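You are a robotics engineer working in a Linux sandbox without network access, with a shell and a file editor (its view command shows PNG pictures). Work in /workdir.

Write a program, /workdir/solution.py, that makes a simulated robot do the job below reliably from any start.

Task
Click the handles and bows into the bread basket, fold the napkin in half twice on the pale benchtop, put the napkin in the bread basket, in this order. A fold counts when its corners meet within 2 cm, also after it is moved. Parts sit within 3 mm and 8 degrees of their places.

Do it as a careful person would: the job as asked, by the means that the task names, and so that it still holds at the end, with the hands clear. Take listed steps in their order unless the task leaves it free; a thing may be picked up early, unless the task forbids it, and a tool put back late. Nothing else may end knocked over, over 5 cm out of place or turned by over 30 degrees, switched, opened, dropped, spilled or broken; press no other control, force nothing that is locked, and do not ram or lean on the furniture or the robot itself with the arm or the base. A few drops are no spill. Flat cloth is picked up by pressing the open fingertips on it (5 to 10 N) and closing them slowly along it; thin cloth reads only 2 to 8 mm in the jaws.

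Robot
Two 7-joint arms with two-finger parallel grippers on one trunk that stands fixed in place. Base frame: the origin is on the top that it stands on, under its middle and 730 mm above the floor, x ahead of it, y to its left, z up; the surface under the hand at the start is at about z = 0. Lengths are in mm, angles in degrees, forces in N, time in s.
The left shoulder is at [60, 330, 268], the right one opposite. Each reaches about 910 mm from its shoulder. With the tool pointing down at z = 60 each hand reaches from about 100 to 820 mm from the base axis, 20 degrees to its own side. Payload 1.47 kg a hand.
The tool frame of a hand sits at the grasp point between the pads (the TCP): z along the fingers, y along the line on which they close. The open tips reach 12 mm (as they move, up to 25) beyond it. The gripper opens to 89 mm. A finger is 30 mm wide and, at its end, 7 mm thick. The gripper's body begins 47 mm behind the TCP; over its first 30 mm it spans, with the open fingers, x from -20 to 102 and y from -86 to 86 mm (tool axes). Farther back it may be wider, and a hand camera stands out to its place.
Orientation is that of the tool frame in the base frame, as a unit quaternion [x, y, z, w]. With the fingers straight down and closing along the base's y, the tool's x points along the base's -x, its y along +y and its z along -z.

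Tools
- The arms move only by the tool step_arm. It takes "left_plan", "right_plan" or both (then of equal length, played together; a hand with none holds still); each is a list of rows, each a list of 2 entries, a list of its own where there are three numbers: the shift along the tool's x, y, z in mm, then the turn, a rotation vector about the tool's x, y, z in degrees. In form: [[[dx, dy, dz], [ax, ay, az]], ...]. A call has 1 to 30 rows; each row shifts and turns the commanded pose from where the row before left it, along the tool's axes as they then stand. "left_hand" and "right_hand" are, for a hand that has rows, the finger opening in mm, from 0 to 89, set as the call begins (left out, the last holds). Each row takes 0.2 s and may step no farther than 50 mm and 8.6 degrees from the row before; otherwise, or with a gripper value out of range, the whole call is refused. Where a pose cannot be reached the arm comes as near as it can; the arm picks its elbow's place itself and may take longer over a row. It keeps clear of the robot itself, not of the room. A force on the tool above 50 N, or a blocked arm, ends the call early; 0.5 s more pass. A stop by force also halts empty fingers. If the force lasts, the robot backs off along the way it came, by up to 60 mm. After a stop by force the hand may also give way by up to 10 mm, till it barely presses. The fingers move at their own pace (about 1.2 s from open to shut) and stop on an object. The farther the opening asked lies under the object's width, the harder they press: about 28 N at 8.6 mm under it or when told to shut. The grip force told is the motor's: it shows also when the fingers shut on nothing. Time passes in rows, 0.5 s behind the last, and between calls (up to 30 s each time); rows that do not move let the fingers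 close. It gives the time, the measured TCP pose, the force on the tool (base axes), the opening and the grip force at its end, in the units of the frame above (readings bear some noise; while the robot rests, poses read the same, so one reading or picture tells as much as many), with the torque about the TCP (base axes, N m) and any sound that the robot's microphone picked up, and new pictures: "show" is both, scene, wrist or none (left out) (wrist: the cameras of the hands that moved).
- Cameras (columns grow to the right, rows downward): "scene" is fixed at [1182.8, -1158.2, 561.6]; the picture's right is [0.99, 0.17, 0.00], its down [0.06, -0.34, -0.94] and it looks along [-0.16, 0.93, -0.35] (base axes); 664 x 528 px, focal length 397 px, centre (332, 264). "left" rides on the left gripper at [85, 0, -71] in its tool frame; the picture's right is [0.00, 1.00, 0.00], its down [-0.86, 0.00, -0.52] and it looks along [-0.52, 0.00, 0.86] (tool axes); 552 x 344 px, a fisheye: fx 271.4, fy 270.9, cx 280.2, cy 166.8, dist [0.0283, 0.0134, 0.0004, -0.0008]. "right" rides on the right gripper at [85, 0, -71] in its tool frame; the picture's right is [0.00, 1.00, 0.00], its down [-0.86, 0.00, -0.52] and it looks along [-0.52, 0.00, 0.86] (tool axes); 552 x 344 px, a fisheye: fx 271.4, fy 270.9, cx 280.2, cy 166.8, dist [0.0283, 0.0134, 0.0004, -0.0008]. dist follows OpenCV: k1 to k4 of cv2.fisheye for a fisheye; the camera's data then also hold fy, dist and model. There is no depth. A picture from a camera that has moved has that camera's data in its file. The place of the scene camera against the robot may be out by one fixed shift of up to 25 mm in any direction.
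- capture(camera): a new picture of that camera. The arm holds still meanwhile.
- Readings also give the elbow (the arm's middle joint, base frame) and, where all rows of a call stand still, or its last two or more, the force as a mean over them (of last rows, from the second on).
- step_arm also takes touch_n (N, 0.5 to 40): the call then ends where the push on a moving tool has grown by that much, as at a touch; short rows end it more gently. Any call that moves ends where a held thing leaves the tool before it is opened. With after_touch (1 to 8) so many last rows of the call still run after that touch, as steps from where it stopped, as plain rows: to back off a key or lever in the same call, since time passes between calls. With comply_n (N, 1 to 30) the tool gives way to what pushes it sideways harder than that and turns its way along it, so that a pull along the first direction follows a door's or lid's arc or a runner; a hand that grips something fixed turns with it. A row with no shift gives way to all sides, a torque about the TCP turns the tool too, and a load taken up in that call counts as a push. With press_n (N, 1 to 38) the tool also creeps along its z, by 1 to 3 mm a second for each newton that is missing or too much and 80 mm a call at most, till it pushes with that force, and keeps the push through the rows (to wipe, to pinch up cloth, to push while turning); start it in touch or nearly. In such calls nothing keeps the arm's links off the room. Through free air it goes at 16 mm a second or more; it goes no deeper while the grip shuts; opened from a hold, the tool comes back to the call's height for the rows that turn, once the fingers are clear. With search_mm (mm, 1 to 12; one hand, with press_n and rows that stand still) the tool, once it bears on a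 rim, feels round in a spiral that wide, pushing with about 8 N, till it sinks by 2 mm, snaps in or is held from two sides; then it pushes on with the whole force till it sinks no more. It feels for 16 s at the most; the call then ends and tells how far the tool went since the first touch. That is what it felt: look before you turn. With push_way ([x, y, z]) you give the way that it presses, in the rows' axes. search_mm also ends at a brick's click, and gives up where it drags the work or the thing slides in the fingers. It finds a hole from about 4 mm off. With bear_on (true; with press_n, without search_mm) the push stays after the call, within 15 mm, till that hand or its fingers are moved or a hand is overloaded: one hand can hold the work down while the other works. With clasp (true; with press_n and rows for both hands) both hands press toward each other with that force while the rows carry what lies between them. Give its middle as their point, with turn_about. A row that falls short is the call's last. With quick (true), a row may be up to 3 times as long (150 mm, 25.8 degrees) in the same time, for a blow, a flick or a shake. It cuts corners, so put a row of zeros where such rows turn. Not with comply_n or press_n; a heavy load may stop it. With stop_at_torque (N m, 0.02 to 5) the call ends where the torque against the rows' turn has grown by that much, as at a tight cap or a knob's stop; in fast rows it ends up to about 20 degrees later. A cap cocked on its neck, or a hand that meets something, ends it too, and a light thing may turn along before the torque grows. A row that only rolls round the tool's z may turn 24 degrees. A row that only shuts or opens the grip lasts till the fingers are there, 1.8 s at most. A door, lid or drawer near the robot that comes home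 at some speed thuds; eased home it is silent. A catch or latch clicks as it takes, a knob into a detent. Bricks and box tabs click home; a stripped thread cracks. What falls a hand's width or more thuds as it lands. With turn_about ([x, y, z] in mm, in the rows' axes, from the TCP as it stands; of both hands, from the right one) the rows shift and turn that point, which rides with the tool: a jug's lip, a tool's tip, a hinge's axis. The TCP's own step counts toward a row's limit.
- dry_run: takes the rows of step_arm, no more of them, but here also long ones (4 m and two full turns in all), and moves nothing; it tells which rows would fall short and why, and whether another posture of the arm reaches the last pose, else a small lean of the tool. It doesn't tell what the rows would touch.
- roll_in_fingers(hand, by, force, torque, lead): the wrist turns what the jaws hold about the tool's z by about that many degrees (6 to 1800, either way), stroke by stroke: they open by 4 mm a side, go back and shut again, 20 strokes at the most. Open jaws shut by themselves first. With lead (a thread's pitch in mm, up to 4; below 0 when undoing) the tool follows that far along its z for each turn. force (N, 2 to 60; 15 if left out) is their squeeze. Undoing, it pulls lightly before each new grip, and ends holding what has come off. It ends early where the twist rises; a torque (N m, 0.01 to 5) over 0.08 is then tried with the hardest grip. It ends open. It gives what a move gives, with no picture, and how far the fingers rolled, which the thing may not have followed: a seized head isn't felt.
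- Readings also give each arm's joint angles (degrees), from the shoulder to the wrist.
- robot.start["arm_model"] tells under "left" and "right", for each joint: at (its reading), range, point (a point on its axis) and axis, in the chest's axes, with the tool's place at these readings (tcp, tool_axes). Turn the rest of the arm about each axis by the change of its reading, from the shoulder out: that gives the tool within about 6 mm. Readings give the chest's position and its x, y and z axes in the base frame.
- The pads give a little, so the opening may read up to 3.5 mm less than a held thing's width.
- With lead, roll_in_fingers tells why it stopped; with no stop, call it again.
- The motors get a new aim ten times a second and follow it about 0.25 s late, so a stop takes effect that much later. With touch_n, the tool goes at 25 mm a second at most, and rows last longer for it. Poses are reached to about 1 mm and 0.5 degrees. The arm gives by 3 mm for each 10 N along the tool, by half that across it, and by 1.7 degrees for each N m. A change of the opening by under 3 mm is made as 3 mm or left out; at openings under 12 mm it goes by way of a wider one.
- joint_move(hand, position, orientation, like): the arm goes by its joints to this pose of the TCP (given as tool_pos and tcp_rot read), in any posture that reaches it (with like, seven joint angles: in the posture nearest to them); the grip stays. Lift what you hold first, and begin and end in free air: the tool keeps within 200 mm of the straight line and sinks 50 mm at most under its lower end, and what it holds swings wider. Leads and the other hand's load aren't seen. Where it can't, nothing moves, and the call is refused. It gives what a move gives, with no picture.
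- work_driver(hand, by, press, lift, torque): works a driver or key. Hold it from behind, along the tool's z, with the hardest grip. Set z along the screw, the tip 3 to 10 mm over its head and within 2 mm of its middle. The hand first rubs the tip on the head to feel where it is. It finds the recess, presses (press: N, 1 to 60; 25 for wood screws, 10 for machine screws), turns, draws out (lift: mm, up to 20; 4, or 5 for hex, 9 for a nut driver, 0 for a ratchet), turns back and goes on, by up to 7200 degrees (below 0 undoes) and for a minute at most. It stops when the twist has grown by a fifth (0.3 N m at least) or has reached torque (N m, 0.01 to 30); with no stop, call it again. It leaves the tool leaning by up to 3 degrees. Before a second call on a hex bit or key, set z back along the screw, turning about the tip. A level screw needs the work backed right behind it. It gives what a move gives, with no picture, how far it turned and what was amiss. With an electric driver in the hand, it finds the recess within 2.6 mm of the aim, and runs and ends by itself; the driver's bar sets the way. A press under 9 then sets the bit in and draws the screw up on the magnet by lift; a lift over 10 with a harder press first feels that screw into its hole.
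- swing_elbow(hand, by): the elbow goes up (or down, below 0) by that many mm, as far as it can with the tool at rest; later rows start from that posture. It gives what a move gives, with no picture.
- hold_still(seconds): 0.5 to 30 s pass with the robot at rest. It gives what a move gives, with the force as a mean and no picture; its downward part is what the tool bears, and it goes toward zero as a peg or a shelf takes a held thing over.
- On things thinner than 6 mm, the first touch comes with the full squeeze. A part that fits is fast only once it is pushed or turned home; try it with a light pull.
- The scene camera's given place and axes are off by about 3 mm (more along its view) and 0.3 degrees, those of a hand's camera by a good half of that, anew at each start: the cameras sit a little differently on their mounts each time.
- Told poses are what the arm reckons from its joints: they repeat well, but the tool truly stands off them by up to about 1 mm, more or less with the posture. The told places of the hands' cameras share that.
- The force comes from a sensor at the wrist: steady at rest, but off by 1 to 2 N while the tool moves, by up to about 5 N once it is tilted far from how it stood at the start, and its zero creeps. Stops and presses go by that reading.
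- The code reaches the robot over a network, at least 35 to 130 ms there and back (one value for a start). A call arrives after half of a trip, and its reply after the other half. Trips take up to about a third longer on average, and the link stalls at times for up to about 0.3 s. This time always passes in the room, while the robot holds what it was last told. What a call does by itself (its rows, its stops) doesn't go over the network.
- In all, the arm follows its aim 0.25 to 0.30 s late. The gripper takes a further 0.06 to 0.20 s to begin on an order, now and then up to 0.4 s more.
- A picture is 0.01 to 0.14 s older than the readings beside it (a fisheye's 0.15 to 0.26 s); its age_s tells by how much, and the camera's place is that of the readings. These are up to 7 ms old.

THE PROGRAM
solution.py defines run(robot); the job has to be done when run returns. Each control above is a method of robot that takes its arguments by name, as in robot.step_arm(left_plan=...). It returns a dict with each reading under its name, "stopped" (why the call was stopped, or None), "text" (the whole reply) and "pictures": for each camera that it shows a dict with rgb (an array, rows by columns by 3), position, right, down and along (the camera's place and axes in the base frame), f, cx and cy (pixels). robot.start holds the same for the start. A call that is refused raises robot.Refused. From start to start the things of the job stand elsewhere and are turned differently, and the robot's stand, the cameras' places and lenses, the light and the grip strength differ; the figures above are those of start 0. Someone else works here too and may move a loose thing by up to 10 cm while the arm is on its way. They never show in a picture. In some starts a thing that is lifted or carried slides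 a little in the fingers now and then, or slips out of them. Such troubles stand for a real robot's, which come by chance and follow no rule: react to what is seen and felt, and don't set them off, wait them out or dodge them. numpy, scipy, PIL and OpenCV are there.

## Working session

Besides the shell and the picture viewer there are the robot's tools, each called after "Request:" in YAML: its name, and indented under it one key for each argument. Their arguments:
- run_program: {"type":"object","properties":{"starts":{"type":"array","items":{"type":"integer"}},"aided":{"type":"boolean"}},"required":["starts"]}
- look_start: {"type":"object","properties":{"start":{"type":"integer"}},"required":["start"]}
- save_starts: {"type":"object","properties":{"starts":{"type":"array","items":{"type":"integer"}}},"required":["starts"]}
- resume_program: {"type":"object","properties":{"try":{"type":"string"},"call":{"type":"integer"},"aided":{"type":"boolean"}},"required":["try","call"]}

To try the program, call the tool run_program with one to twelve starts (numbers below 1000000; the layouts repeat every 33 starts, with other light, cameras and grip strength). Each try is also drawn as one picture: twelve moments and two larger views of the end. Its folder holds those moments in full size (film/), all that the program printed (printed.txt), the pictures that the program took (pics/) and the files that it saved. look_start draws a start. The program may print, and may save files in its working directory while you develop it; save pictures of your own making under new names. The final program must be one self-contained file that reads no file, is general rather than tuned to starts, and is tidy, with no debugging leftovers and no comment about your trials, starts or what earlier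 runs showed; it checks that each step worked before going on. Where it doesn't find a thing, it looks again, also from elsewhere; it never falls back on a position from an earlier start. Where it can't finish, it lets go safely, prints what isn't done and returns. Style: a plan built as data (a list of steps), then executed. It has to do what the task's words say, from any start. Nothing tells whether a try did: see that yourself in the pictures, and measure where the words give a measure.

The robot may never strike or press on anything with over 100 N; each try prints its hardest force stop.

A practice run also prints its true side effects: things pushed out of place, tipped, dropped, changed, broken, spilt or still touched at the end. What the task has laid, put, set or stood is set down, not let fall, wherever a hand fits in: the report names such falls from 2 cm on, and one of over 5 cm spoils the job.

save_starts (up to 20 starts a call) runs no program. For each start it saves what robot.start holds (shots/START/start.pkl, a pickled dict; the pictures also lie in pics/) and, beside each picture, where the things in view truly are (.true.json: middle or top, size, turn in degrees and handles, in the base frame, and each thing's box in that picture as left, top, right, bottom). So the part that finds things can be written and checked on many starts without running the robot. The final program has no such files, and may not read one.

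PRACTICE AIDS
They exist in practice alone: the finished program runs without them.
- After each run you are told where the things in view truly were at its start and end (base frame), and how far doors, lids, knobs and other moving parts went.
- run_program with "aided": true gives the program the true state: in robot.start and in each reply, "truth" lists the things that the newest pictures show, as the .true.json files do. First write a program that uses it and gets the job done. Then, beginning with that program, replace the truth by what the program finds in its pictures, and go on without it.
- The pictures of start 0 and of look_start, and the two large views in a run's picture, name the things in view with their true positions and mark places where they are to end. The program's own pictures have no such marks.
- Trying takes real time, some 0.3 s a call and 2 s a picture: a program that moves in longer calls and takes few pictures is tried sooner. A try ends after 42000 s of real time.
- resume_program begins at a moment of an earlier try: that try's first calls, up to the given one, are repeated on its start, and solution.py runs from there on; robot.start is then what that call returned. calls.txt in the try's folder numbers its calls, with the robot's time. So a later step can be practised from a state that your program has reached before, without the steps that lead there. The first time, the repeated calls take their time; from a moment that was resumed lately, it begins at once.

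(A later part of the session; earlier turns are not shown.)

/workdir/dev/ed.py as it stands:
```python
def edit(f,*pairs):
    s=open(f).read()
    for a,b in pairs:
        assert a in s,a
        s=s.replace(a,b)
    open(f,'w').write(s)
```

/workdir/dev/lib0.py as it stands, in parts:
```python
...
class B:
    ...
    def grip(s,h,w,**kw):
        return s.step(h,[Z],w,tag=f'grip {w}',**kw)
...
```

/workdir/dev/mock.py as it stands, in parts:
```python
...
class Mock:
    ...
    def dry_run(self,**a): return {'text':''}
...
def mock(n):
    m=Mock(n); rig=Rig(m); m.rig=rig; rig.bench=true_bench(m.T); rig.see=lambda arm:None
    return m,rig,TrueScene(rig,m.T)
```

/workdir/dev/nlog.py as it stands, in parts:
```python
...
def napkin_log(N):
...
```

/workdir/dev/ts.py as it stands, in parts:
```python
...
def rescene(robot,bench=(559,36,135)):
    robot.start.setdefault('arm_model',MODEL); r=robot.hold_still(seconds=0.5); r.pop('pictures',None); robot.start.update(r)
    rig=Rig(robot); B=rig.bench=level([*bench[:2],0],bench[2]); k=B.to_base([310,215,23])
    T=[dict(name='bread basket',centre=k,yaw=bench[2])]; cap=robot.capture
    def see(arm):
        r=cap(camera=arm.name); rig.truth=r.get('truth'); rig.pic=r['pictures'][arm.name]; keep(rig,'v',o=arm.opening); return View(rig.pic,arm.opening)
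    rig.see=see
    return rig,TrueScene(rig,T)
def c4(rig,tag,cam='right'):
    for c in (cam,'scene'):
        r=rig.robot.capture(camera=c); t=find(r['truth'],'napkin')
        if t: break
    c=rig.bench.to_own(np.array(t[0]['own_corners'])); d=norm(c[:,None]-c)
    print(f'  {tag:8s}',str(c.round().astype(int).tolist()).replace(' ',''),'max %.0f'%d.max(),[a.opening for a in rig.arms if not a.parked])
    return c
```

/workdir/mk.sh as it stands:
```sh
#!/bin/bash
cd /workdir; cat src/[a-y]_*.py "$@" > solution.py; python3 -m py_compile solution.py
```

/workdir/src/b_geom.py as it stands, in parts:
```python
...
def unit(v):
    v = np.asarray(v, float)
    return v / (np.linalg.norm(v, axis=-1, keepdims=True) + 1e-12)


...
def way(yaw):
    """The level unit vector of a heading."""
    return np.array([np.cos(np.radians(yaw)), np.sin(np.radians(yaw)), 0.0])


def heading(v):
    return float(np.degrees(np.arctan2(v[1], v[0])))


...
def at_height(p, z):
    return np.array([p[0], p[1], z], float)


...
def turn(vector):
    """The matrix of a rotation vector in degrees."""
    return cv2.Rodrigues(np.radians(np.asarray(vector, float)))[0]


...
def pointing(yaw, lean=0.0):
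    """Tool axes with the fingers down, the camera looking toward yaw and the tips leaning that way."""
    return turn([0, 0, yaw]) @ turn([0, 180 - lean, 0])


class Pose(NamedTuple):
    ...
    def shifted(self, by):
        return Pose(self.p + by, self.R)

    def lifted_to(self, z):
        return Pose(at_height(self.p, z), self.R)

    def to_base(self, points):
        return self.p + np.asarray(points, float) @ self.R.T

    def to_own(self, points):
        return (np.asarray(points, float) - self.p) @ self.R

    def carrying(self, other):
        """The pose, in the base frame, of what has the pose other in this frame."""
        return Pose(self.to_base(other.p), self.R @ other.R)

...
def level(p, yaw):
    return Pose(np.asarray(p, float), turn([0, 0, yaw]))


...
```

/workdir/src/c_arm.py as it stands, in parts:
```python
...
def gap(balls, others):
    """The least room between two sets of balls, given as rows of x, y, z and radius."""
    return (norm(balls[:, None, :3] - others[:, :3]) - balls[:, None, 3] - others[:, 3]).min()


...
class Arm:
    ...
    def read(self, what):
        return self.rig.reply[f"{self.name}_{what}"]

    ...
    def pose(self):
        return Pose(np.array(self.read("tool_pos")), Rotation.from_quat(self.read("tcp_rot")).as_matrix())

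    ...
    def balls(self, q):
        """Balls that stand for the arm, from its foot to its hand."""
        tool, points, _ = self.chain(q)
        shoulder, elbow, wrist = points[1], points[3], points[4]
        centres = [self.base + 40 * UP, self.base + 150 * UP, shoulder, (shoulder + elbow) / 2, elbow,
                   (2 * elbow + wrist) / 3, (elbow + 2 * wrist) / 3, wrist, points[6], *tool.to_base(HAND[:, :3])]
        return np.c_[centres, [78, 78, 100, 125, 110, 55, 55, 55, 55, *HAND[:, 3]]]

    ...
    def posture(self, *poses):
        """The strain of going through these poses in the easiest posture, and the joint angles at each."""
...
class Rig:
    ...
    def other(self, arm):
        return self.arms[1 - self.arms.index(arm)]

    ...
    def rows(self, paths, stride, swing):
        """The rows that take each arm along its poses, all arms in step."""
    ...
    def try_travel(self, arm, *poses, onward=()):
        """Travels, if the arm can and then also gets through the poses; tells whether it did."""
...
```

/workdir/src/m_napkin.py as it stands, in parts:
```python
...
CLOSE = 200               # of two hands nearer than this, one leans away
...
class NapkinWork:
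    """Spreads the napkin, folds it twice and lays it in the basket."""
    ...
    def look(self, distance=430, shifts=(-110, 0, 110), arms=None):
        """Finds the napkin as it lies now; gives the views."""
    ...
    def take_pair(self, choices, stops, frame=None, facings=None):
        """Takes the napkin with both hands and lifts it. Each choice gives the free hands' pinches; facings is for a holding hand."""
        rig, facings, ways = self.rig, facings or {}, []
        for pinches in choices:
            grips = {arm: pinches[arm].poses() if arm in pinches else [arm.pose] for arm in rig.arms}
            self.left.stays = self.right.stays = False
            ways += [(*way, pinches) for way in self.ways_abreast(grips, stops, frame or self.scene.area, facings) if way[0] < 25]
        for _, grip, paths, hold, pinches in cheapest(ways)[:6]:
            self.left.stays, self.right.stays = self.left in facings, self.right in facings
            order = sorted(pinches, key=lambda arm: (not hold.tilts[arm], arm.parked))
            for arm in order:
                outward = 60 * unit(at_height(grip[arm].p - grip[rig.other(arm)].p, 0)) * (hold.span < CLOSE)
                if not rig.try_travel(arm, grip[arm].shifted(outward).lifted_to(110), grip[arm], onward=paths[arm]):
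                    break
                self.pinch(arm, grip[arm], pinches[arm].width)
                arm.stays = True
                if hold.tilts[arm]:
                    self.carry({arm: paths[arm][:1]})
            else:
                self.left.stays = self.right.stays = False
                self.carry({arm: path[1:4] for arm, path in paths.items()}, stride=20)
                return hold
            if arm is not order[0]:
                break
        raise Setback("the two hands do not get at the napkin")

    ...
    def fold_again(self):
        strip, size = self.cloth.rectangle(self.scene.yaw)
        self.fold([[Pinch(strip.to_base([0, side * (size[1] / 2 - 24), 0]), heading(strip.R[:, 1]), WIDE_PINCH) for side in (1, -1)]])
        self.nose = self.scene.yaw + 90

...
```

```bash
cd /workdir && cat src/d_view.py src/e_napsee.py src/x_steps.py && cat dev/ts.py dev/nlog.py dev/g2.py dev/dbg.py dev/mock.py /tmp/mf.py dev/h2.py
```

```text
# ---------------------------------------------------------------- pictures

CAMERA_AT = np.array([85.0, 0.0, -71.0])    # a hand's camera in its tool frame
# The edge of the hand in its own picture, in focal lengths: across when shut, across when wide open, down.
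HAND_IN_VIEW = np.array([[0.085, 0.27, 0.06], [0.135, 0.33, 0.17], [0.23, 0.42, 0.3], [0.38, 0.56, 0.45],
                         [0.66, 0.9, 0.56], [0.7, 0.95, 0.8]])


class View:
    """A hand camera's picture with its place."""

    def __init__(self, picture, opening):
        self.rgb = picture["rgb"].astype(np.float32)
        self.eye = Pose(np.array(picture["position"], float),
                        np.transpose([picture["right"], picture["down"], picture["along"]]))
        self.focal = np.array([picture["f"], picture.get("fy", picture["f"])])
        self.centre = np.array([picture["cx"], picture["cy"]])
        self.dist = picture["dist"]
        shut, wide, down = HAND_IN_VIEW.T
        edge = np.c_[shut + (wide - shut) * opening / WIDE, down]
        hand = np.vstack([edge, edge[::-1] * [-1, 1]]) * self.focal + self.centre
        self.free = cv2.fillPoly(np.ones(self.rgb.shape[:2], np.float32), [hand.astype(np.int32)], 0)

    def spread(self, angle):
        return 1 + sum(k * angle ** (2 * i + 2) for i, k in enumerate(self.dist))

    def pixels(self, points):
        own = self.eye.to_own(points)
        off = norm(own[..., :2]) + 1e-9
        angle = np.arctan2(off, own[..., 2])
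        return self.centre + self.focal * own[..., :2] * (angle * self.spread(angle) / off)[..., None]

    def rays(self, pixels):
        flat = (np.asarray(pixels, float) - self.centre) / self.focal
        off = angle = norm(flat) + 1e-9
        for _ in range(6):
            angle = off / self.spread(angle)
        own = np.concatenate([flat * (np.sin(angle) / off)[..., None], np.cos(angle)[..., None]], -1)
        return own @ self.eye.R.T

    def on_level(self, pixels, z):
        rays = self.rays(pixels)
        return self.eye.p + rays * ((z - self.eye.p[2]) / np.minimum(rays[..., 2:], -1e-3))

    def sample(self, points, image=None):
        """The picture's values at a grid of points; zero outside it."""
        at = self.pixels(points).astype(np.float32)
        return cv2.remap(self.rgb if image is None else image, at[..., 0], at[..., 1], cv2.INTER_LINEAR)


class Plan:
    """A level grid of points, for redrawing views as seen from straight above."""

    def __init__(self, frame, size, cell):
        self.frame, self.cell = frame, cell
        self.half = np.array(size) / 2
        x, y = np.meshgrid(*(np.arange(-h, h + cell / 2, cell) for h in self.half))
        self.points = frame.to_base(np.dstack([x, y, 0 * x]))

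    def place(self, column_row):
        flat = np.asarray(column_row, float) * self.cell - self.half
        return self.frame.to_base(np.concatenate([flat, 0 * flat[..., :1]], -1))

    def index(self, points):
        return (self.frame.to_own(points)[..., :2] + self.half) / self.cell

    def disc(self, radius):
        size = 2 * round(radius / self.cell) + 1
        return cv2.getStructuringElement(cv2.MORPH_ELLIPSE, (size, size))

    def grow(self, mask, radius):
        change = cv2.dilate if radius > 0 else cv2.erode
        return change(mask.astype(np.uint8), self.disc(abs(radius))) > 0

    def draw(self, views):
        """Each point's colour from the view that is nearest to it, and where any view shows it."""
        rgb, best = np.zeros(self.points.shape, np.float32), np.full(self.points.shape[:2], np.inf)
        for view in views:
            far = np.where(view.sample(self.points, view.free) > 0.99, norm(self.points - view.eye.p), np.inf)
            rgb[far < best] = view.sample(self.points)[far < best]
            best = np.minimum(best, far)
        return rgb, np.isfinite(best)


def log_ratio(rgb, over, under):
    return np.log((rgb[..., over] + 6) / (rgb[..., under] + 6))


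def blur(image, sigma):
    return cv2.GaussianBlur(np.asarray(image, np.float32), (0, 0), sigma)


def largest(mask):
    labels, count = ndimage.label(mask)
    return labels == 1 + np.argmax(np.bincount(labels.ravel(), minlength=2)[1:]) if count else mask


# ---------------------------------------------------------------- seeing the napkin

NAPKIN = 306              # its side
CHECK = NAPKIN / 32       # the side of a square of its gingham


class Corner(NamedTuple):
    p: np.ndarray
    inward: float         # heading of the line that halves it
    parity: int           # neighbouring corners differ in it
    score: float


class Cloth:
    """The napkin's outline and corners, as some views show them."""

    def __init__(self, views, frame, size=(620, 620), cell=1.5):
        self.plan = plan = Plan(frame.lifted_to(2), size, cell)
        rgb, self.seen = plan.draw(views)
        blue = blur(log_ratio(rgb, 2, 0), 0.7)
        dots = np.where(plan.grow(self.seen, -4), blur(blue, 2.5 / cell) - blur(blue, 7 / cell), 0)
        lit = rgb.sum(-1) > 0.22 * np.median(rgb.sum(-1)[self.seen])
        dots = lit & (dots > 0.07) & (blue > np.median(blue[self.seen]) + 0.05) & (log_ratio(rgb, 2, 1) > -0.05)
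        dots &= ~plan.grow(log_ratio(rgb, 0, 1) > np.median(log_ratio(rgb, 0, 1)[self.seen]) + 0.3, 7)
        core = largest(plan.grow(plan.grow(plan.grow(dots, 14), -26), 12))
        if core.sum() * cell ** 2 < 6000:
            raise Setback("the napkin is not in view")
        ring = plan.grow(core, 45) & ~plan.grow(core, 20) & self.seen & lit
        bench, dark = np.median(blue[ring]), np.percentile(blue[core], 88)
        self.tone = np.where(self.seen & lit & plan.grow(core, 25), (blue - bench) / (dark - bench), 0).clip(0, 1.1)
        pale = np.percentile(self.tone[plan.grow(core, -5)], 12)
        mask = largest(plan.grow(plan.grow((self.tone > max(0.55 * pale, 0.07)) | core, -3), 3))
        self.mask = ndimage.binary_fill_holes(plan.grow(plan.grow(mask, 8), -8))
        contour = max(cv2.findContours(self.mask.astype(np.uint8), cv2.RETR_EXTERNAL, cv2.CHAIN_APPROX_NONE)[0], key=len)
        self.outline = plan.place(contour[:, 0])
        self.area = self.mask.sum() * cell ** 2
        self.middle = plan.points[self.mask].mean(0)
        self.whole = self.seen[plan.grow(self.mask, 8)].all() and not self.mask[[0, -1]].any() and not self.mask[:, [0, -1]].any()

    def covers(self, points):
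        column, row = np.moveaxis(self.plan.index(points), -1, 0)
        return ndimage.map_coordinates(self.mask, [row, column], order=0)

    def rectangle(self, yaw):
        """The pose and size of the tightest rectangle round the napkin, with its x axis near a heading."""
        def extent(angle):
            own = level([0, 0, 0], angle).to_own(self.outline)[:, :2]
            return np.percentile(own, 4, 0), np.percentile(own, 96, 0)

        angle = min(yaw + np.arange(-45, 45, 0.5), key=lambda angle: np.subtract(*extent(angle)).prod())
        low, high = extent(angle)
        return level(turn([0, 0, angle]) @ at_height((low + high) / 2, 0), angle), high - low

    def pinch_near(self, point):
        """A pinch near a point of the rim, with both fingertips on the cloth and its ridge along the weave."""
        inner = self.plan.points[self.plan.grow(self.mask, -LIP + 3)]
        p = inner[apart(inner, point).argmin()]
        down, across = np.gradient(blur(self.tone, 1))
        near = apart(self.plan.points, p) < 22
        weave = np.degrees(np.angle(((across + 1j * down)[near] ** 4).sum())) / 4 + heading(self.plan.frame.R[:, 0])
        rim = heading(self.outline[apart(self.outline, p).argmin()] - p) + 90
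        return Pinch(at_height(p, 0), rim + wrap(weave - rim, 90))

    def corners(self):
        """The places where the outline and the checks look like a corner of the napkin, best first."""
        plan, reach = self.plan, round(30 / self.plan.cell)
        image = (np.sqrt(self.tone) * 0.5 + self.mask * 0.25 + self.tone * 0.25).astype(np.float32)
        x, y = np.meshgrid(*[np.arange(-reach, reach + 1) * plan.cell] * 2)
        best, kind = np.zeros(image.shape, np.float32), np.zeros(image.shape + (2,), int)
        padded = np.pad(image, reach)
        for angle, phases in itertools.product(range(0, 360, 8), itertools.product((0, 1), (0, 1))):
            sides = [x * way(angle + a)[0] + y * way(angle + a)[1] for a in (-45, 45)]
            a, b = ((side // CHECK + phase + 1) % 2 for side, phase in zip(sides, phases))
            model = blur((0.5 + 0.1 * (a + b) + 0.3 * a * b) * (sides[0] > 0) * (sides[1] > 0), 1.6 / plan.cell)
            weight = np.exp(-(np.hypot(sides[0] - 6, sides[1] - 6) / 21) ** 4).astype(np.float32)
            weight /= weight.sum()
            model = model - (model * weight).sum()
            if phases == (0, 0):
                mean = cv2.matchTemplate(padded, weight, cv2.TM_CCORR)
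                spread = np.sqrt(np.maximum(cv2.matchTemplate(padded ** 2, weight, cv2.TM_CCORR) - mean ** 2, 0.01))
            match = cv2.matchTemplate(padded, model * weight, cv2.TM_CCORR) / spread / np.sqrt((model ** 2 * weight).sum())
            kind[match > best] = angle, sum(phases) % 2
            best = np.maximum(best, match)
        best[~plan.grow(plan.grow(self.seen, -10) & self.mask, 8)] = 0
        peaks = np.argwhere((best == ndimage.maximum_filter(best, 2 * reach + 1)) & (best > 0.7))
        found = [Corner(plan.points[r, c], heading(plan.frame.R[:, 0]) + kind[r, c, 0], kind[r, c, 1], best[r, c]) for r, c in peaks]
        return sorted(found, key=lambda corner: -corner.score)


def meeting(eyes, points):
    """The point nearest to the lines from some eyes through some points, and how far it misses them."""
    across = [np.eye(3) - np.outer(ray, ray) for ray in unit(np.array(points) - eyes)]
    p = np.linalg.solve(sum(across), sum(A @ eye for A, eye in zip(across, eyes)))
    return p, max(norm(A @ (p - eye)) for A, eye in zip(across, eyes))


def cloth_height(views, p):
    """How high the cloth lies at a place: there its checks agree best between the views."""
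    patch = Plan(level(at_height(p, 0), 0), (28, 28), 1).points

    def agreement(z):
        images = [log_ratio(view.sample(patch + z * UP), 2, 0).ravel() for view in views
                  if view.sample(patch + z * UP, view.free).min() > 0.9]
        matches = [unit(a - a.mean()) @ unit(b - b.mean()) for a, b in itertools.combinations(images, 2)]
        return np.mean(matches or [-1])

    return max(range(-4, 40), key=agreement)


def agreeing(views, frame, size=(620, 620)):
    """The corners that two or more views show at the same place; the cleanest and flattest first."""
    sightings, found = [], []
    for view in views:
        with contextlib.suppress(Setback):
            sightings += [(corner, view.eye.p) for corner in Cloth([view], frame, size).corners()]
    for first, _ in sorted(sightings, key=lambda sighting: -sighting[0].score):
        same = [(corner, eye) for corner, eye in sightings if corner.parity == first.parity
                and abs(wrap(corner.inward - first.inward)) < 20 and apart(corner.p, first.p) < 18]
        if len(same) > 1 and all(apart(first.p, corner.p) > 25 for corner in found):
            corners, eyes = zip(*same)
            p, miss = meeting(np.array(eyes), [corner.p for corner in corners])
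            inward = first.inward + np.mean([wrap(corner.inward - first.inward) for corner in corners])
            score = np.mean([corner.score for corner in corners]) - 0.004 * max(0, p[2] - 5)
            if miss < 4 and score > 0.9:
                bulk = cloth_height(views, p + 40 * way(inward))
                found.append(Corner(at_height(p, 0), inward, first.parity, score - 0.003 * max(0, bulk - 9)))
    return sorted(found, key=lambda corner: -corner.score)


# ---------------------------------------------------------------- the plan

class Step(NamedTuple):
    goal: str
    work: Callable        # does the step
    check: Callable       # looks at the result and raises Setback if it isn't right
    recover: Callable     # frees the hands after a setback
    back: int = 0         # how many steps to go back after a setback
    tries: int = 4


def napkin_steps(napkin):
    yaw, half = napkin.scene.yaw, NAPKIN / 2
    return [
        Step("spread the napkin", napkin.spread, napkin.check_spread, napkin.put_down, tries=6),
        Step("fold the napkin in half", napkin.fold_once, lambda: napkin.check_shape(NAPKIN, half, yaw), napkin.put_down, 1),
        Step("fold it in half again", napkin.fold_again, lambda: napkin.check_shape(half, half, yaw), napkin.put_down, 2),
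        Step("lay it in the basket", napkin.put_in_basket, napkin.check_in_basket, napkin.put_down, 3),
    ]


def execute(plan):
    """Works through the steps; gives those that remain undone."""
    index, setbacks = 0, [0] * len(plan)
    while index < len(plan):
        step = plan[index]
        try:
            step.work()
            step.check()
            print(f"done: {step.goal}")
            index += 1
        except Setback as setback:
            print(f"setback ({step.goal}): {setback}")
            with contextlib.suppress(Setback):
                step.recover()
            setbacks[index] += 1
            if setbacks[index] >= step.tries:
                break
            index -= step.back
    return plan[index:]


class TrueScene:
    def __init__(self,rig,T,handles=False):
        self.rig=rig; self.basket=true_basket(T); b=find(T,'handle board'); self.board=level(at_height(b[0]['centre'],0),b[0]['yaw']) if b else rig.bench.carrying(level([-320,160,0],0))
        self.napkin_at=np.array(find(T,'napkin')[0]['centre'],float) if find(T,'napkin') else rig.bench.to_base([0,330,0]); self.yaw=heading(rig.bench.R[:,0]); self.area=rig.bench
        k=self.basket
        self.boxes=[Box(self.board.lifted_to(11),(130,60,11))]+[Box(k.carrying(level(turn([0,0,a])@[117.5,0,23],a)),(7.5,125,23)) for a in(0,90,180,270)]
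        self.boxes+=[Box(k.carrying(level([x,0,73],0)),(7,47,28)) for x in(-117.5,117.5)]+[Box(k.carrying(level([0,117.5,54],0)),(95,11,9))]
    def basket_gap(self,p): return np.abs(self.basket.to_own(p)[...,:2]).max(-1)-125
def fullstart(robot):
    rig=Rig(robot); T=robot.start['truth']; rig.bench=true_bench(T); import sys; sys.stdout=open('log.txt','w',buffering=1)
    cap=robot.capture
    def see(arm):
        r=cap(camera=arm.name); rig.truth=r.get('truth'); rig.pic=r['pictures'][arm.name]; keep(rig,'v',o=arm.opening); return View(rig.pic,arm.opening)
    rig.see=see
    return rig,TrueScene(rig,T)
def which(rig,p):
    if not find(rig.truth,"napkin"): return "?"
    c=tc(rig); d=apart(c,p); return f'c{d.argmin()}:{d.min():.0f}'
def rescene(robot,bench=(559,36,135)):
    robot.start.setdefault('arm_model',MODEL); r=robot.hold_still(seconds=0.5); r.pop('pictures',None); robot.start.update(r)
    rig=Rig(robot); B=rig.bench=level([*bench[:2],0],bench[2]); k=B.to_base([310,215,23])
    T=[dict(name='bread basket',centre=k,yaw=bench[2])]; cap=robot.capture
    def see(arm):
        r=cap(camera=arm.name); rig.truth=r.get('truth'); rig.pic=r['pictures'][arm.name]; keep(rig,'v',o=arm.opening); return View(rig.pic,arm.opening)
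    rig.see=see
    return rig,TrueScene(rig,T)
def c4(rig,tag,cam='right'):
    for c in (cam,'scene'):
        r=rig.robot.capture(camera=c); t=find(r['truth'],'napkin')
        if t: break
    c=rig.bench.to_own(np.array(t[0]['own_corners'])); d=norm(c[:,None]-c)
    print(f'  {tag:8s}',str(c.round().astype(int).tolist()).replace(' ',''),'max %.0f'%d.max(),[a.opening for a in rig.arms if not a.parked])
    return c
def gaps(c):
    d=norm(c[:,None]-c); return d[np.triu_indices(4,1)].round().astype(int).tolist()
def wrapm(obj,name,after=None,before=None):
    f=getattr(obj,name)
    def g(*a,**k):
        if before: before(*a,**k)
        r=f(*a,**k)
        if after: after(r,*a,**k)
        return r
    setattr(obj,name,g)
def napkin_log(N):
    rig=N.rig; G=globals()
    def tru():
        try: c=tc(rig); return f"t{rig.reply['t']:.0f} "+str(rig.bench.to_own(c).round().astype(int).tolist()).replace(' ','')+' d'+str(gaps(c)).replace(' ','')
        except IndexError: return 'not in truth'
    wrapm(N,'look',lambda r,*a: print('  NAP',tru(),'area %.2f'%(N.cloth.area/NAPKIN**2),'rect',N.cloth.rectangle(N.scene.yaw)[1].round()))
    ag=G['agreeing']
    def lag(*a):
        cs=ag(*a); print('   seen',[(which(rig,c.p),round(float(c.score),3)) for c in cs]); return cs
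    G['agreeing']=lag
    wrapm(N,'pinch',lambda r,a,p,w: print('   pinch',a.name[0],which(rig,p.p),rig.bench.to_own(p.p)[:2].round(),a.opening))
    wrapm(N,'let_go',None,lambda arms,o=34,rise=70,**k: rise==20 and print('   bad pinch',arms[0].opening))
    wrapm(N,'take_pair',lambda h,*k: print('   pair span %.0f'%h.span,list(h.facings.values()),list(h.tilts.values()),[a.opening for a in rig.arms]))
@guarded
def run(robot):
    rig,scene=fullstart(robot); N=NapkinWork(scene); napkin_log(N)
    plan=[s._replace(tries=3 if i==0 else 1) for i,s in enumerate(napkin_steps(N))]
    print('LEFT',[s.goal for s in execute(plan)],rig.reply['t'])
# ---- dev helpers
import pickle, time
np.set_printoptions(precision=1,suppress=True,linewidth=170)
def extra(l):
    return [x[:200] for x in l['text'].split('\n') if not x.startswith(('left_','right_','t:','chest')) and 'joints allow' not in x and 'stops so far' not in x]
def say(arm,tag=''):
    l=arm.rig.reply
    print(tag,arm.name[0],'t',l['t'],'p',arm.pose.p,'F',arm.force,'o',arm.opening,'g',arm.read('gripper_force'),extra(l) or '')
def true_bench(truth):
    t=[t for t in truth if t['name']=='pale benchtop'][0]
    f=level(t['top'],t['yaw']); return level(f.to_base([0,-400,0]),t['yaw'])
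def find(truth,name): return [t for t in truth if t['name']==name]
def true_basket(truth):
    t=[t for t in truth if t['name']=='bread basket' and 'centre' in t][0]
    return level(at_height(t['centre'],0),t['yaw'])
def nap(rig,cam='scene',tag='',quiet=False):
    for c in [cam,'scene','right','left']:
        T=rig.robot.capture(camera=c)['truth']; t=find(T,'napkin')
        if t: break
    t=t[0]; c=np.array(t['own_corners'])
    if not quiet: print('  NAP',tag,rig.bench.to_own(c).round().astype(int).tolist(),'open',t['lies_open'],'top',t['top_z'],'sides',norm(c-np.roll(c,-1,0)).round().astype(int).tolist())
    return c
def lookdown(rig,target,h=430,arms=None,alone=True):
    best=None
    for arm in arms or rig.arms:
        for y in range(0,360,30):
            R=pointing(y,-31); c=np.array([target[0],target[1],h])+way(y)*h*0.25
            P=Pose(c-R@[85,0,-71],R); s=arm.strain(P)
            if best is None or s<best[0]: best=(s,arm,P)
    rig.travel(best[1],best[2],alone=alone); return best[1]
MODEL={'left': {'at': [27.25, 6.54, 11.41, 88.71, -1.3, 84.89, -141.3], 'range': [[-175.0, 175.0], [-116.0, 118.0], [-175.0, 175.0], [-3.0, 181.0], [-175.0, 175.0], [-95.0, 178.0], [-175.0, 175.0]], 'point': [[60.0, 330.0, 0.0], [60.0, 330.0, 0.0], [89.7, 314.7, 291.1], [130.4, 282.1, 285.3], [403.1, 65.8, 331.9], [403.1, 65.8, 331.9], [462.4, 18.3, 234.9]], 'axis': [[0.0, 0.0, -1.0], [0.4579, 0.889, 0.0], [-0.1012, 0.0521, -0.9935], [0.6235, 0.7815, -0.0225], [-0.7773, 0.6227, 0.0892], [0.6252, 0.7804, 0.0], [0.0001, -0.0001, 1.0]], 'slides': [False, False, False, False, False, False, False], 'tcp': [462.4, 18.3, 85.1], 'tool_axes': [[-1.0, 0.0, 0.0001], [0.0, 1.0, 0.0001], [-0.0001, 0.0001, -1.0]]}, 'right': {'at': [-62.59, -25.86, 42.03, 118.72, 17.11, 81.45, 153.72],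 'range': [[-175.0, 175.0], [-116.0, 118.0], [-175.0, 175.0], [-3.0, 181.0], [-175.0, 175.0], [-95.0, 178.0], [-175.0, 175.0]], 'point': [[60.0, -330.0, 0.0], [60.0, -330.0, 0.0], [1.2, -216.5, 263.7], [48.5, -231.5, 280.7], [372.5, -365.2, 303.2], [372.5, -365.2, 303.2], [440.7, -398.8, 206.2]], 'axis': [[0.0, 0.0, 1.0], [0.8878, 0.4603, 0.0], [-0.2008, 0.3873, 0.8998], [0.3821, 0.8767, -0.2921], [0.8876, -0.4362, -0.1482], [0.4409, 0.8975, -0.0011], [0.0, -0.0012, -1.0]], 'slides': [False, False, False, False, False, False, False], 'tcp': [440.7, -399.0, 56.4], 'tool_axes': [[-1.0, -0.0021, 0.0], [-0.0021, 1.0, -0.0012], [0.0, -0.0012, -1.0]]}}
def resumed(robot,bench=None):
    robot.start.setdefault('arm_model',MODEL)
    if 'left_tool_pos' not in robot.start:
        r=robot.hold_still(seconds=0.5); r.pop('pictures',None); robot.start.update(r)
    rig=Rig(robot)
    T=sum([robot.capture(camera=c)['truth'] for c in ('scene','left','right')],[]) if bench is None else None
    rig.bench=true_bench(T) if bench is None else level(level(bench[:2]+[0],bench[2]).to_base([0,-400,0]),bench[2])
    return rig
LOG=[]
def hook(rig):
    cap=rig.robot.capture
    def see(arm):
        r=cap(camera=arm.name); rig.truth=r.get('truth'); rig.pic=r['pictures'][arm.name]; return View(rig.pic)
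    rig.see=see
def keep(rig,tag,**kw):
    LOG.append(dict(tag=tag,pic=rig.pic,truth=rig.truth,t=rig.reply['t'],bench=tuple(rig.bench),**kw)); pickle.dump(LOG,open('log.pkl','wb'))
def tc(rig,tag=None):
    t=find(rig.truth,'napkin')[0]; c=np.array(t['own_corners'])
    if tag: print('  NAP',tag,rig.bench.to_own(c).round().astype(int).tolist(),t['lies_open'],'top',t['top_z'],'sides',norm(c-np.roll(c,-1,0)).round().astype(int).tolist())
    return c
_call=Rig.call
def _loud(self,control,**a):
    r=_call(self,control,**a)
    if r['stopped'] and not (a.get('touch_n') and 'as was asked' in str(r['stopped'])): print('   !!',control,r['t'],r['stopped'][:150])
    return r
Rig.call=_loud
def guarded(fn):
    def run(robot):
        try: fn(robot)
        except Exception as e:
            import traceback; print('EXC',repr(e)[:200],[(f.name,f.lineno) for f in traceback.extract_tb(e.__traceback__)[1:]])
    return run
def cs(rig,tag,cam='left'):
    for c in (cam,'scene'):
        r=rig.robot.capture(camera=c); t=find(r['truth'],'napkin')
        if t: break
    c=rig.bench.to_own(np.array(t[0]['own_corners']))
    print(f'  {tag:8s}',str(c.round().astype(int).tolist()).replace(' ',''),'tips',[str(rig.bench.to_own(a.pose.to_base([0,0,25])).round().astype(int).tolist()).replace(' ','')+f'o{a.opening}' for a in rig.arms if not a.parked])
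    return c
exec(open('/workdir/dev/off.py').read()); exec(open('/workdir/dev/dbg.py').read()); exec(open('/workdir/dev/ts.py').read())
import json,copy
class Mock:
    class Refused(Exception): pass
    def __init__(self,n):
        self.start=pickle.load(open(f'/workdir/shots/{n}/start.pkl','rb'))
        self.T=[];
        for f in sorted(glob.glob(f'/workdir/shots/{n}/**/*.true.json',recursive=True)):
            for t in json.load(open(f))['things']:
                if not any(t['name']==o['name'] and t.get('centre',t.get('top'))==o.get('centre',o.get('top')) for o in self.T): self.T.append(t)
        self.s={k:v for k,v in self.start.items() if k!='pictures'}; self.rig=None; self.grip=2.0; self.calls=0
    def setq(self,arm,q):
        P=arm.chain(q)[0]; self.s[arm.name+'_joint angles']=np.degrees(q).tolist()
    def setp(self,arm,P):
        self.s[arm.name+'_tool_pos']=P.p.tolist(); self.s[arm.name+'_tcp_rot']=Rotation.from_matrix(P.R).as_quat().tolist()
    def out(self): self.s['stopped']=None; self.s['text']=''; self.calls+=1; return dict(self.s)
    def step_arm(self,**a):
        if a.get('touch_n') and 'left_plan' in a and 'right_plan' in a:
            n=max(0,int((283-apart(*[x.pose.p for x in self.rig.arms]))/10)); a={**a,'left_plan':a['left_plan'][:min(n,2)],'right_plan':a['right_plan'][:min(n,2)]}
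        for arm in self.rig.arms:
            P=arm.pose; q=arm.joints
            for sh,sp in a.get(arm.name+'_plan',[]):
                P=Pose(P.to_base(sh),P.R@turn(sp)); q2=arm.solve(P,q)
                if q2 is None: print('   MOCK unreachable',arm.name,self.rig.bench.to_own(P.p).round())
                else: q=q2
            self.setp(arm,P); self.setq(arm,q)
            if arm.name+'_hand' in a: self.s[arm.name+'_opening']=max(a[arm.name+'_hand'],self.grip)
        self.s['t']+=0.5+0.2*max(len(a.get(n+'_plan',[])) for n in('left','right'))
        return self.out()
    def joint_move(self,hand,position,orientation,like):
        arm=[a for a in self.rig.arms if a.name==hand][0]
        self.setp(arm,Pose(np.array(position),Rotation.from_quat(orientation).as_matrix())); self.setq(arm,np.radians(like)); self.s['t']+=2.5; return self.out()
    def dry_run(self,**a): return {'text':''}
    def hold_still(self,**a): return self.out()
def mock(n):
    m=Mock(n); rig=Rig(m); m.rig=rig; rig.bench=true_bench(m.T); rig.see=lambda arm:None
    return m,rig,TrueScene(rig,m.T)
exec(open('/workdir/dev/mock.py').read())
import time
for n in map(int,sys.argv[1:]):
    m,rig,scene=mock(n); N=NapkinWork(scene); B=rig.bench; t0=time.time()
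    wa=N.ways_abreast
    def w2(*a):
        r=list(wa(*a)); print(' ',[(round(float(s),1),list(h.facings.values()),list(h.tilts.values())) for s,g,p,h in cheapest(r)[:3]],end=''); return r
    N.ways_abreast=w2; print(n,end='')
    class C: pass
    try:
        N.hems=[B.carrying(level([0,25,0],0))]; N.fold_once(); print(' ok')
        N.cloth=C(); N.cloth.rectangle=lambda y:(B.carrying(level([0,120,0],0)),np.array([316,158])); N.fold_again(); print(' ok %.0fs'%(time.time()-t0))
    except Setback as e: print(' FAIL',e)
@guarded
def run(robot):
    rig,scene=rescene(robot); L,R=rig.arms; B=rig.bench; by=scene.yaw; N=NapkinWork(scene)
    c=c4(rig,'start'); a,b=c[:2].mean(0),c[2:].mean(0); tilt=heading(a-b); mid=(a+b)/2+PINCH_AT*way(tilt+90)
    P=min(Pinch(B.to_base(mid),by+tilt+90,WIDTH).poses(),key=R.strain); rig.travel(R,P); N.pinch(R,P,WIDTH); c4(rig,'pinched')
    Rm=turn([0,0,-tilt])@P.R; at=lambda x,z:Pose(B.to_base([-75-x,49+PINCH_AT,z]),Rm)
    N.carry({R:[P.lifted_to(185)]},stride=15)
    for name,path in PATHS:
        N.carry({R:[R.pose.lifted_to(185),at(*path[0])]},stride=15); rig.wait(R,4); c4(rig,'hang')
        N.carry({R:[at(*x) for x in path[1:]]},stride=15); c4(rig,name)
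    N.let_go([R]); c4(rig,"up"); rig.look(B.to_base([-75,125,0]),300,(0,),[R],SPOT_SIGHT)
S=[(-215,185),(-205,174),(-85,138),(25,45),(50,34)]
WIDTH,PINCH_AT=58,45
PATHS=[("S",S)]
```

```bash
cd /workdir && cat dev/off.py | head -30 && cat > /tmp/mf2.py <<'E'
exec(open('/workdir/dev/mock.py').read())
import time
for n in map(int,sys.argv[1:]):
    m,rig,scene=mock(n); N=NapkinWork(scene); B=rig.bench; t0=time.time()
    sw=rig.swing_to
    def s2(arm,*a):
        try: sw(arm,*a)
        except Setback as e: print('   swing',arm.name,e); raise
    rig.swing_to=s2
    class C: pass
    try:
        N.cloth=C(); N.cloth.rectangle=lambda y:(B.carrying(level([0,120,0],0)),np.array([316,158])); N.fold_again(); print(n,' ok %.0fs'%(time.time()-t0))
    except Setback as e: print(n,' FAIL',e)
E
python3 /tmp/mf2.py 14 17 18 2
```

```text
import pickle,glob,sys,os
exec(''.join(open(f'/workdir/src/{f}').read() for f in sorted(os.listdir('/workdir/src')) if f[0]<'y' and f.endswith('.py')))
sys.path.insert(0,'/workdir'); from mont import mont
np.set_printoptions(precision=1,suppress=True,linewidth=170)
def pairs_of(run):
    L=[l for l in pickle.load(open(run+'/log.pkl','rb')) if l['tag']=='v']
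    return list(zip(L[::3],L[1::3],L[2::3]))
def truec(l):
    t=[x for x in l['truth'] if x['name']=='napkin']
    return np.array(t[0]['own_corners']) if t else None
def ortho(ls,size=(440,440),cell=1.35,at=(0,190)):
    B=Pose(*ls[0]['bench']); P=Plan(B.carrying(level([*at,2],180)),size,cell)
    im=P.draw([View(l['pic'],l.get('o',89)) for l in ls])[0].astype(np.uint8)[::-1,::-1][::-1,:,::-1][:,:].copy()
    im=P.draw([View(l['pic'],l.get('o',89)) for l in ls])[0].astype(np.uint8)[...,::-1].copy()
    c=truec(ls[-1])
    if c is not None:
        for i,k in enumerate(P.index(c).astype(int)): cv2.circle(im,tuple(k),5,[(0,0,255),(0,200,0),(255,0,255),(0,255,255)][i],1)
    return im[:,::-1].copy()
   swing left the right arm is in the way
14  FAIL the two hands do not get at the napkin
   swing right the left arm is in the way
17  FAIL the two hands do not get at the napkin
   swing left the right arm is in the way
18  FAIL the two hands do not get at the napkin
2  ok 3s
```

```bash
cd /workdir && cat > /tmp/mf2.py <<'E'
exec(open('/workdir/dev/mock.py').read())
import time
for n in map(int,sys.argv[1:]):
    m,rig,scene=mock(n); N=NapkinWork(scene); B=rig.bench; t0=time.time()
    sw=rig.swing_to
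    def s2(arm,*a):
        try: sw(arm,*a)
        except Setback as e:
            o=rig.other(arm); st=arm.posture(*a)[1]
            print('   swing',arm.name,e,[round(gap(arm.balls(q)[2:],o.balls(o.joints)[2:])) for q in np.linspace(arm.joints,st[0],12)], B.to_own(a[0].p),B.to_own(o.pose.p),heading(-a[0].R[:,0])-scene.yaw,heading(-o.pose.R[:,0])-scene.yaw); raise
    rig.swing_to=s2
    class C: pass
    try:
        N.cloth=C(); N.cloth.rectangle=lambda y:(B.carrying(level([0,120,0],0)),np.array([316,158])); N.fold_again(); print(n,' ok %.0fs'%(time.time()-t0))
    except Setback as e: print(n,' FAIL',e)
E
python3 /tmp/mf2.py 14 17 18 2
```

```text
   swing left the right arm is in the way [437, 437, 437, 437, 425, 407, 388, 312, 177, 57, -28, -12] [ -0. 235. 190.] [-0.  59.  30.7] 90.0 90.0
14  FAIL the two hands do not get at the napkin
   swing right the left arm is in the way [436, 436, 436, 436, 423, 406, 387, 308, 178, 58, -19, -19] [ -0. 235. 190.] [-0.  59.  30.7] 90.0 90.0
17  FAIL the two hands do not get at the napkin
   swing left the right arm is in the way [426, 426, 426, 426, 415, 399, 382, 284, 160, 50, -11, -10] [ -0. 235. 190.] [-0.  59.  30.7] 90.0 90.0
18  FAIL the two hands do not get at the napkin
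2  ok 3s
```

```bash
cd /workdir && cat dev/ed.py && python3 - <<'E'
exec(open('/workdir/dev/ed.py').read())
edit('src/m_napkin.py',("""                outward = 60 * unit(at_height(grip[arm].p - grip[rig.other(arm)].p, 0)) * (hold.span < CLOSE)
                if not rig.try_travel(arm, grip[arm].shifted(outward).lifted_to(110), grip[arm], onward=paths[arm]):
                    break
""","""                outward = unit(at_height(grip[arm].p - grip[rig.other(arm)].p, 0))
                if not any(rig.try_travel(arm, grip[arm].shifted(off * outward).lifted_to(110), grip[arm], onward=paths[arm])
                           for off in ((60, 110, 160) if hold.span < CLOSE else (0, 80))):
                    break
"""))
E
python3 /tmp/mf2.py 14 17 18 2 4 20; ls runs | tail -12; cat runs/041_start13/calls.txt | sed -n 90,104p | cut -c1-150
```

```text
def edit(f,*pairs):
    s=open(f).read()
    for a,b in pairs:
        assert a in s,a
        s=s.replace(a,b)
    open(f,'w').write(s)
   swing left the right arm is in the way [437, 437, 437, 437, 425, 407, 388, 312, 177, 57, -28, -12] [ -0. 235. 190.] [-0.  59.  30.7] 90.0 90.0
   swing left the right arm is in the way [437, 437, 437, 437, 422, 404, 385, 281, 146, 22, -26, -44] [ -0. 285. 190.] [-0.  59.  30.7] 90.0 90.0
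040_start20
041_start13
041_start14
041_start17
041_start18
041_start2
041_start20
041_start4
041_start7
042_start13
043_start13
044_start13
90 205.2 s step_arm
91 205.4 s capture
92 207.1 s step_arm
93 207.2 s capture
94 209.7 s joint_move
95 210.8 s step_arm
96 211.0 s capture
97 213.5 s step_arm
98 214.6 s step_arm
99 214.8 s capture
100 219.6 s joint_move
101 221.7 s joint_move
102 221.9 s dry_run
103 223.6 s step_arm
104 226.3 s step_armTraceback (most recent call last):
  File "/tmp/mf2.py", line 7, in s2
    try: sw(arm,*a)
         ~~^^^^^^^^
  File "<string>", line 378, in swing_to
Setback: the left hand can't reach [ 135. -220.  150.]

During handling of the above exception, another exception occurred:

Traceback (most recent call last):
  File "/tmp/mf2.py", line 14, in <module>
    N.cloth=C(); N.cloth.rectangle=lambda y:(B.carrying(level([0,120,0],0)),np.array([316,158])); N.fold_again(); print(n,' ok %.0fs'%(time.time()-t0))
                                                                                                  ~~~~~~~~~~~~^^
  File "<string>", line 997, in fold_again
  File "<string>", line 984, in fold
  File "<string>", line 922, in take_pair
  File "<string>", line 922, in <genexpr>
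  File "<string>", line 408, in try_travel
  File "/tmp/mf2.py", line 10, in s2
    print('   swing',arm.name,e,[round(gap(arm.balls(q)[2:],o.balls(o.joints)[2:])) for q in np.linspace(arm.joints,st[0],12)], B.to_own(a[0].p),B.to_own(o.pose.p),heading(-a[0].R[:,0])-scene.yaw,heading(-o.pose.R[:,0])-scene.yaw); raise
                                                                                                                    ~~^^^
TypeError: 'NoneType' object is not subscriptable
```

```bash
cd /workdir && python3 - <<'E'
exec(open('/workdir/dev/ed.py').read())
edit('src/m_napkin.py',("""                outward = unit(at_height(grip[arm].p - grip[rig.other(arm)].p, 0))
                if not any(rig.try_travel(arm, grip[arm].shifted(off * outward).lifted_to(110), grip[arm], onward=paths[arm])
                           for off in ((60, 110, 160) if hold.span < CLOSE else (0, 80))):
                    break
""","""                start = grip[arm].shifted(60 * unit(at_height(grip[arm].p - grip[rig.other(arm)].p, 0)) * (hold.span < CLOSE))
                if not any(rig.try_travel(arm, start.shifted(aside * arm.side * way(self.scene.yaw)).lifted_to(110), grip[arm],
                                          onward=paths[arm]) for aside in (0, 70, 140)):
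                    break
"""))
E
sed -i 's/o=rig.other(arm); st=.*$//; s/^            print(.   swing.*$/            print("  swing",arm.name,e); raise/' /tmp/mf2.py
python3 /tmp/mf2.py 14 17 18 2 4 20
cat > dev/h3.py <<'E'
@guarded
def run(robot):
    rig,scene=rescene(robot); L,R=rig.arms; B=rig.bench; N=NapkinWork(scene); napkin_log(N)
    c=c4(rig,'start'); scene.napkin_at=B.to_base(c.mean(0)+[0,75,0])
    N.look(330,(-60,60)); N.fold_again(); c4(rig,'fold2'); N.look(330,(-60,60))
E
./mk.sh dev/dbg.py dev/ts.py dev/nlog.py dev/h3.py
```

```text
  swing left the right arm is in the way
14  ok 4s
  swing right the left arm is in the way
17  ok 4s
  swing left the right arm is in the way
18  ok 3s
2  ok 3s
4  ok 3s
20  ok 3s
```

Request:
resume_program:
  try: "041_start13"
  call: 99
  aided: true

```text
start 13: the program ran to its end; ended at 268 s after 32 calls; force stops 0; side effects: bb cloth is still touched; picture: runs/045_start13/film.png
truly, at the start (base frame, mm): rope handle middle [762.0, -318.0, 44.0], turned 160.0 degrees; rope handle middle [714.0, -302.0, 44.0], turned 160.0 degrees; twine bow middle [643.0, -343.0, 18.0], turned 46.0 degrees; twine bow middle [622.0, -232.0, 25.0], turned 160.0 degrees; twine bow middle [538.0, -259.0, 20.0], turned -121.0 degrees; napkin middle [331.0, -230.0, 14.0], its own corners [[470.0, -168.0, 1.0], [417.0, -215.0, 1.0], [173.0, -256.0, 1.0], [355.0, -283.0, 1.0]], 26% lying open; pale benchtop top [276.0, -247.0, 0.0], turned 135.0 degrees; bread basket top [187.0, 103.0, 5.0], turned 135.0 degrees; bread basket middle [187.0, 103.0, 23.0], turned 135.0 degrees
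truly, at the end (base frame, mm): rope handle middle [762.0, -318.0, 44.0], turned 160.0 degrees; rope handle middle [714.0, -302.0, 44.0], turned 160.0 degrees; twine bow middle [643.0, -343.0, 18.0], turned 46.0 degrees; twine bow middle [622.0, -232.0, 25.0], turned 160.0 degrees; twine bow middle [538.0, -259.0, 20.0], turned -121.0 degrees; napkin middle [482.0, -56.0, 6.0], its own corners [[429.0, 92.0, 3.0], [425.0, 85.0, 1.0], [622.0, -121.0, 1.0], [624.0, -117.0, 2.0]], 42% lying open; pale benchtop top [276.0, -247.0, 0.0], turned 135.0 degrees; handle board middle [658.0, -282.0, 11.0], turned 160.0 degrees; bread basket middle [187.0, 103.0, 23.0], turned 135.0 degrees
  start    [[141,26,3],[139,32,1],[-170,47,1],[-170,43,1]] max 312 [0.0, 35.6]
  NAP t234 [[141,26,3],[139,32,1],[-170,47,1],[-170,43,1]] d[6,312,312,310,310,4] area 0.52 rect [319. 156.]
   pinch r c2:193 [-10. 155.] 2.7
EXC Setback('the left hand did not get to its place: out of reach') [('run', 1225), ('fold_again', 997), ('fold', 984), ('g', 1204), ('take_pair', 925), ('g', 1204), ('pinch', 768), ('reach', 359)]
```

```bash
cd /workdir && cat runs/045_start13/calls.txt | tail -22 | tr '\n' ';'; ls runs/045_start13/film
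```

```text
110 227.2 s step_arm;111 227.3 s capture;112 229.0 s step_arm;113 229.2 s capture;114 231.0 s joint_move;115 232.1 s step_arm;116 232.2 s capture;117 233.9 s step_arm;118 234.1 s capture;119 241.7 s joint_move;120 245.9 s joint_move;121 246.0 s dry_run;122 247.9 s step_arm;123 250.6 s step_arm;124 251.9 s step_arm;125 257.8 s step_arm;126 258.9 s step_arm;127 260.1 s step_arm;128 264.2 s joint_move;129 264.3 s dry_run;130 266.8 s step_arm;131 268.0 s step_arm;00_215s.png
01_215s.png
02_226s.png
03_226s.png
04_226s.png
05_242s.png
06_242s.png
07_258s.png
08_258s.png
09_258s.png
10_268s.png
11_268s.png
```

View /workdir/runs/045_start13/film.png

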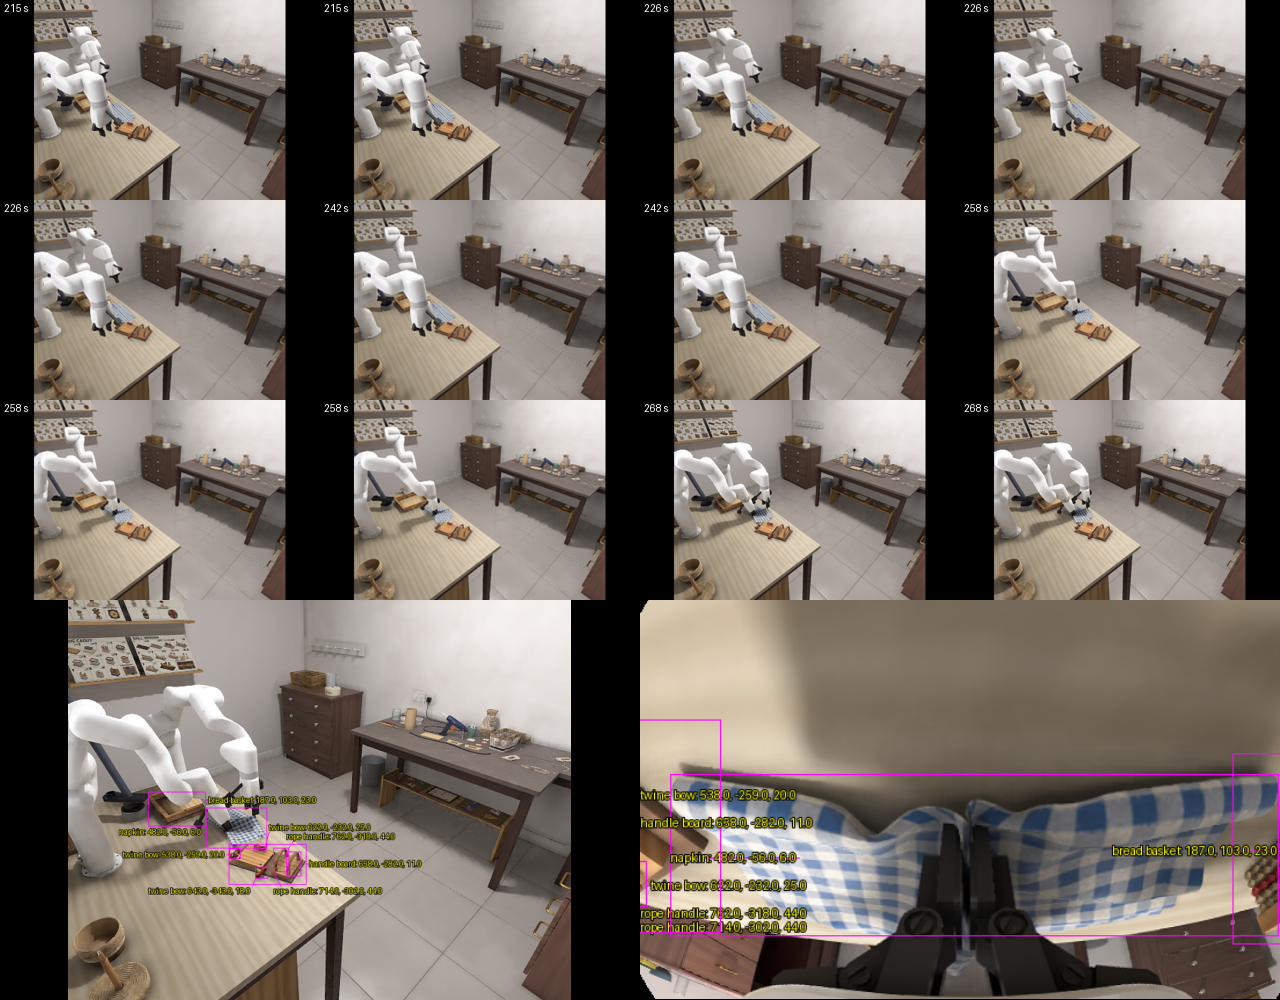

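```bash
cd /workdir && cat > dev/h4.py <<'E'
@guarded
def run(robot):
    rig,scene=rescene(robot); L,R=rig.arms; B=rig.bench
    for a in rig.arms: print(a.name,B.to_own(a.pose.p),heading(-a.pose.R[:,0])-135,B.to_own(a.pose.p+a.pose.R[:,2])-B.to_own(a.pose.p),a.read('joint angles'))
    R0=turn([0,0,135])@pointing(90*round((heading(-L.pose.R[:,0])-135)/90))
    for v in (20,35,47,60):
      for z in (22,62,100):
        P=Pose(B.to_base([-10,v,z]),R0); pl=rig.rows({L:[P]},4000,360)
        t=robot.dry_run(left_plan=pl[L])['text']; print(v,z,t[:170] if 'short' in t else 'ok')
E
./mk.sh dev/dbg.py dev/ts.py dev/nlog.py dev/h4.py
```

```text
(no output)
```

Request:
resume_program:
  try: "045_start13"
  call: 131
  aided: true

```text
start 13: the program ran to its end; ended at 271 s after 13 calls; force stops 0; side effects: bb cloth is still touched; picture: runs/046_start13/film.png
truly, at the start (base frame, mm): rope handle middle [762.0, -318.0, 44.0], turned 160.0 degrees; rope handle middle [714.0, -302.0, 44.0], turned 160.0 degrees; twine bow middle [643.0, -343.0, 18.0], turned 46.0 degrees; twine bow middle [622.0, -232.0, 25.0], turned 160.0 degrees; twine bow middle [538.0, -259.0, 20.0], turned -121.0 degrees; napkin middle [331.0, -230.0, 14.0], its own corners [[470.0, -168.0, 1.0], [417.0, -215.0, 1.0], [173.0, -256.0, 1.0], [355.0, -283.0, 1.0]], 26% lying open; pale benchtop top [276.0, -247.0, 0.0], turned 135.0 degrees; bread basket top [187.0, 103.0, 5.0], turned 135.0 degrees; bread basket middle [187.0, 103.0, 23.0], turned 135.0 degrees
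truly, at the end (base frame, mm): rope handle middle [762.0, -318.0, 44.0], turned 160.0 degrees; rope handle middle [714.0, -302.0, 44.0], turned 160.0 degrees; twine bow middle [643.0, -343.0, 18.0], turned 46.0 degrees; twine bow middle [622.0, -232.0, 25.0], turned 160.0 degrees; twine bow middle [538.0, -259.0, 20.0], turned -121.0 degrees; napkin middle [482.0, -56.0, 6.0], its own corners [[429.0, 92.0, 3.0], [425.0, 85.0, 1.0], [622.0, -121.0, 1.0], [624.0, -117.0, 2.0]], 42% lying open; pale benchtop top [276.0, -247.0, 0.0], turned 135.0 degrees; handle board middle [658.0, -282.0, 11.0], turned 160.0 degrees; bread basket middle [187.0, 103.0, 23.0], turned 135.0 degrees
left [-18.5  41.9  70. ] -92.19970181578663 [-0.  0. -1.] [29.6, 33.3, 5.1, 98.2, 0.1, 48.8, -103.3]
right [-10.5 165.1  29. ] -92.51175076049616 [-0.  -0.3 -1. ] [24.7, 14.7, 7.2, 144.0, 8.1, 6.5, 161.1]
20 22 ok
20 62 ok
20 100 ok
35 22 ok
35 62 ok
35 100 ok
47 22 ok
47 62 ok
47 100 ok
60 22 ok
60 62 ok
60 100 ok
```

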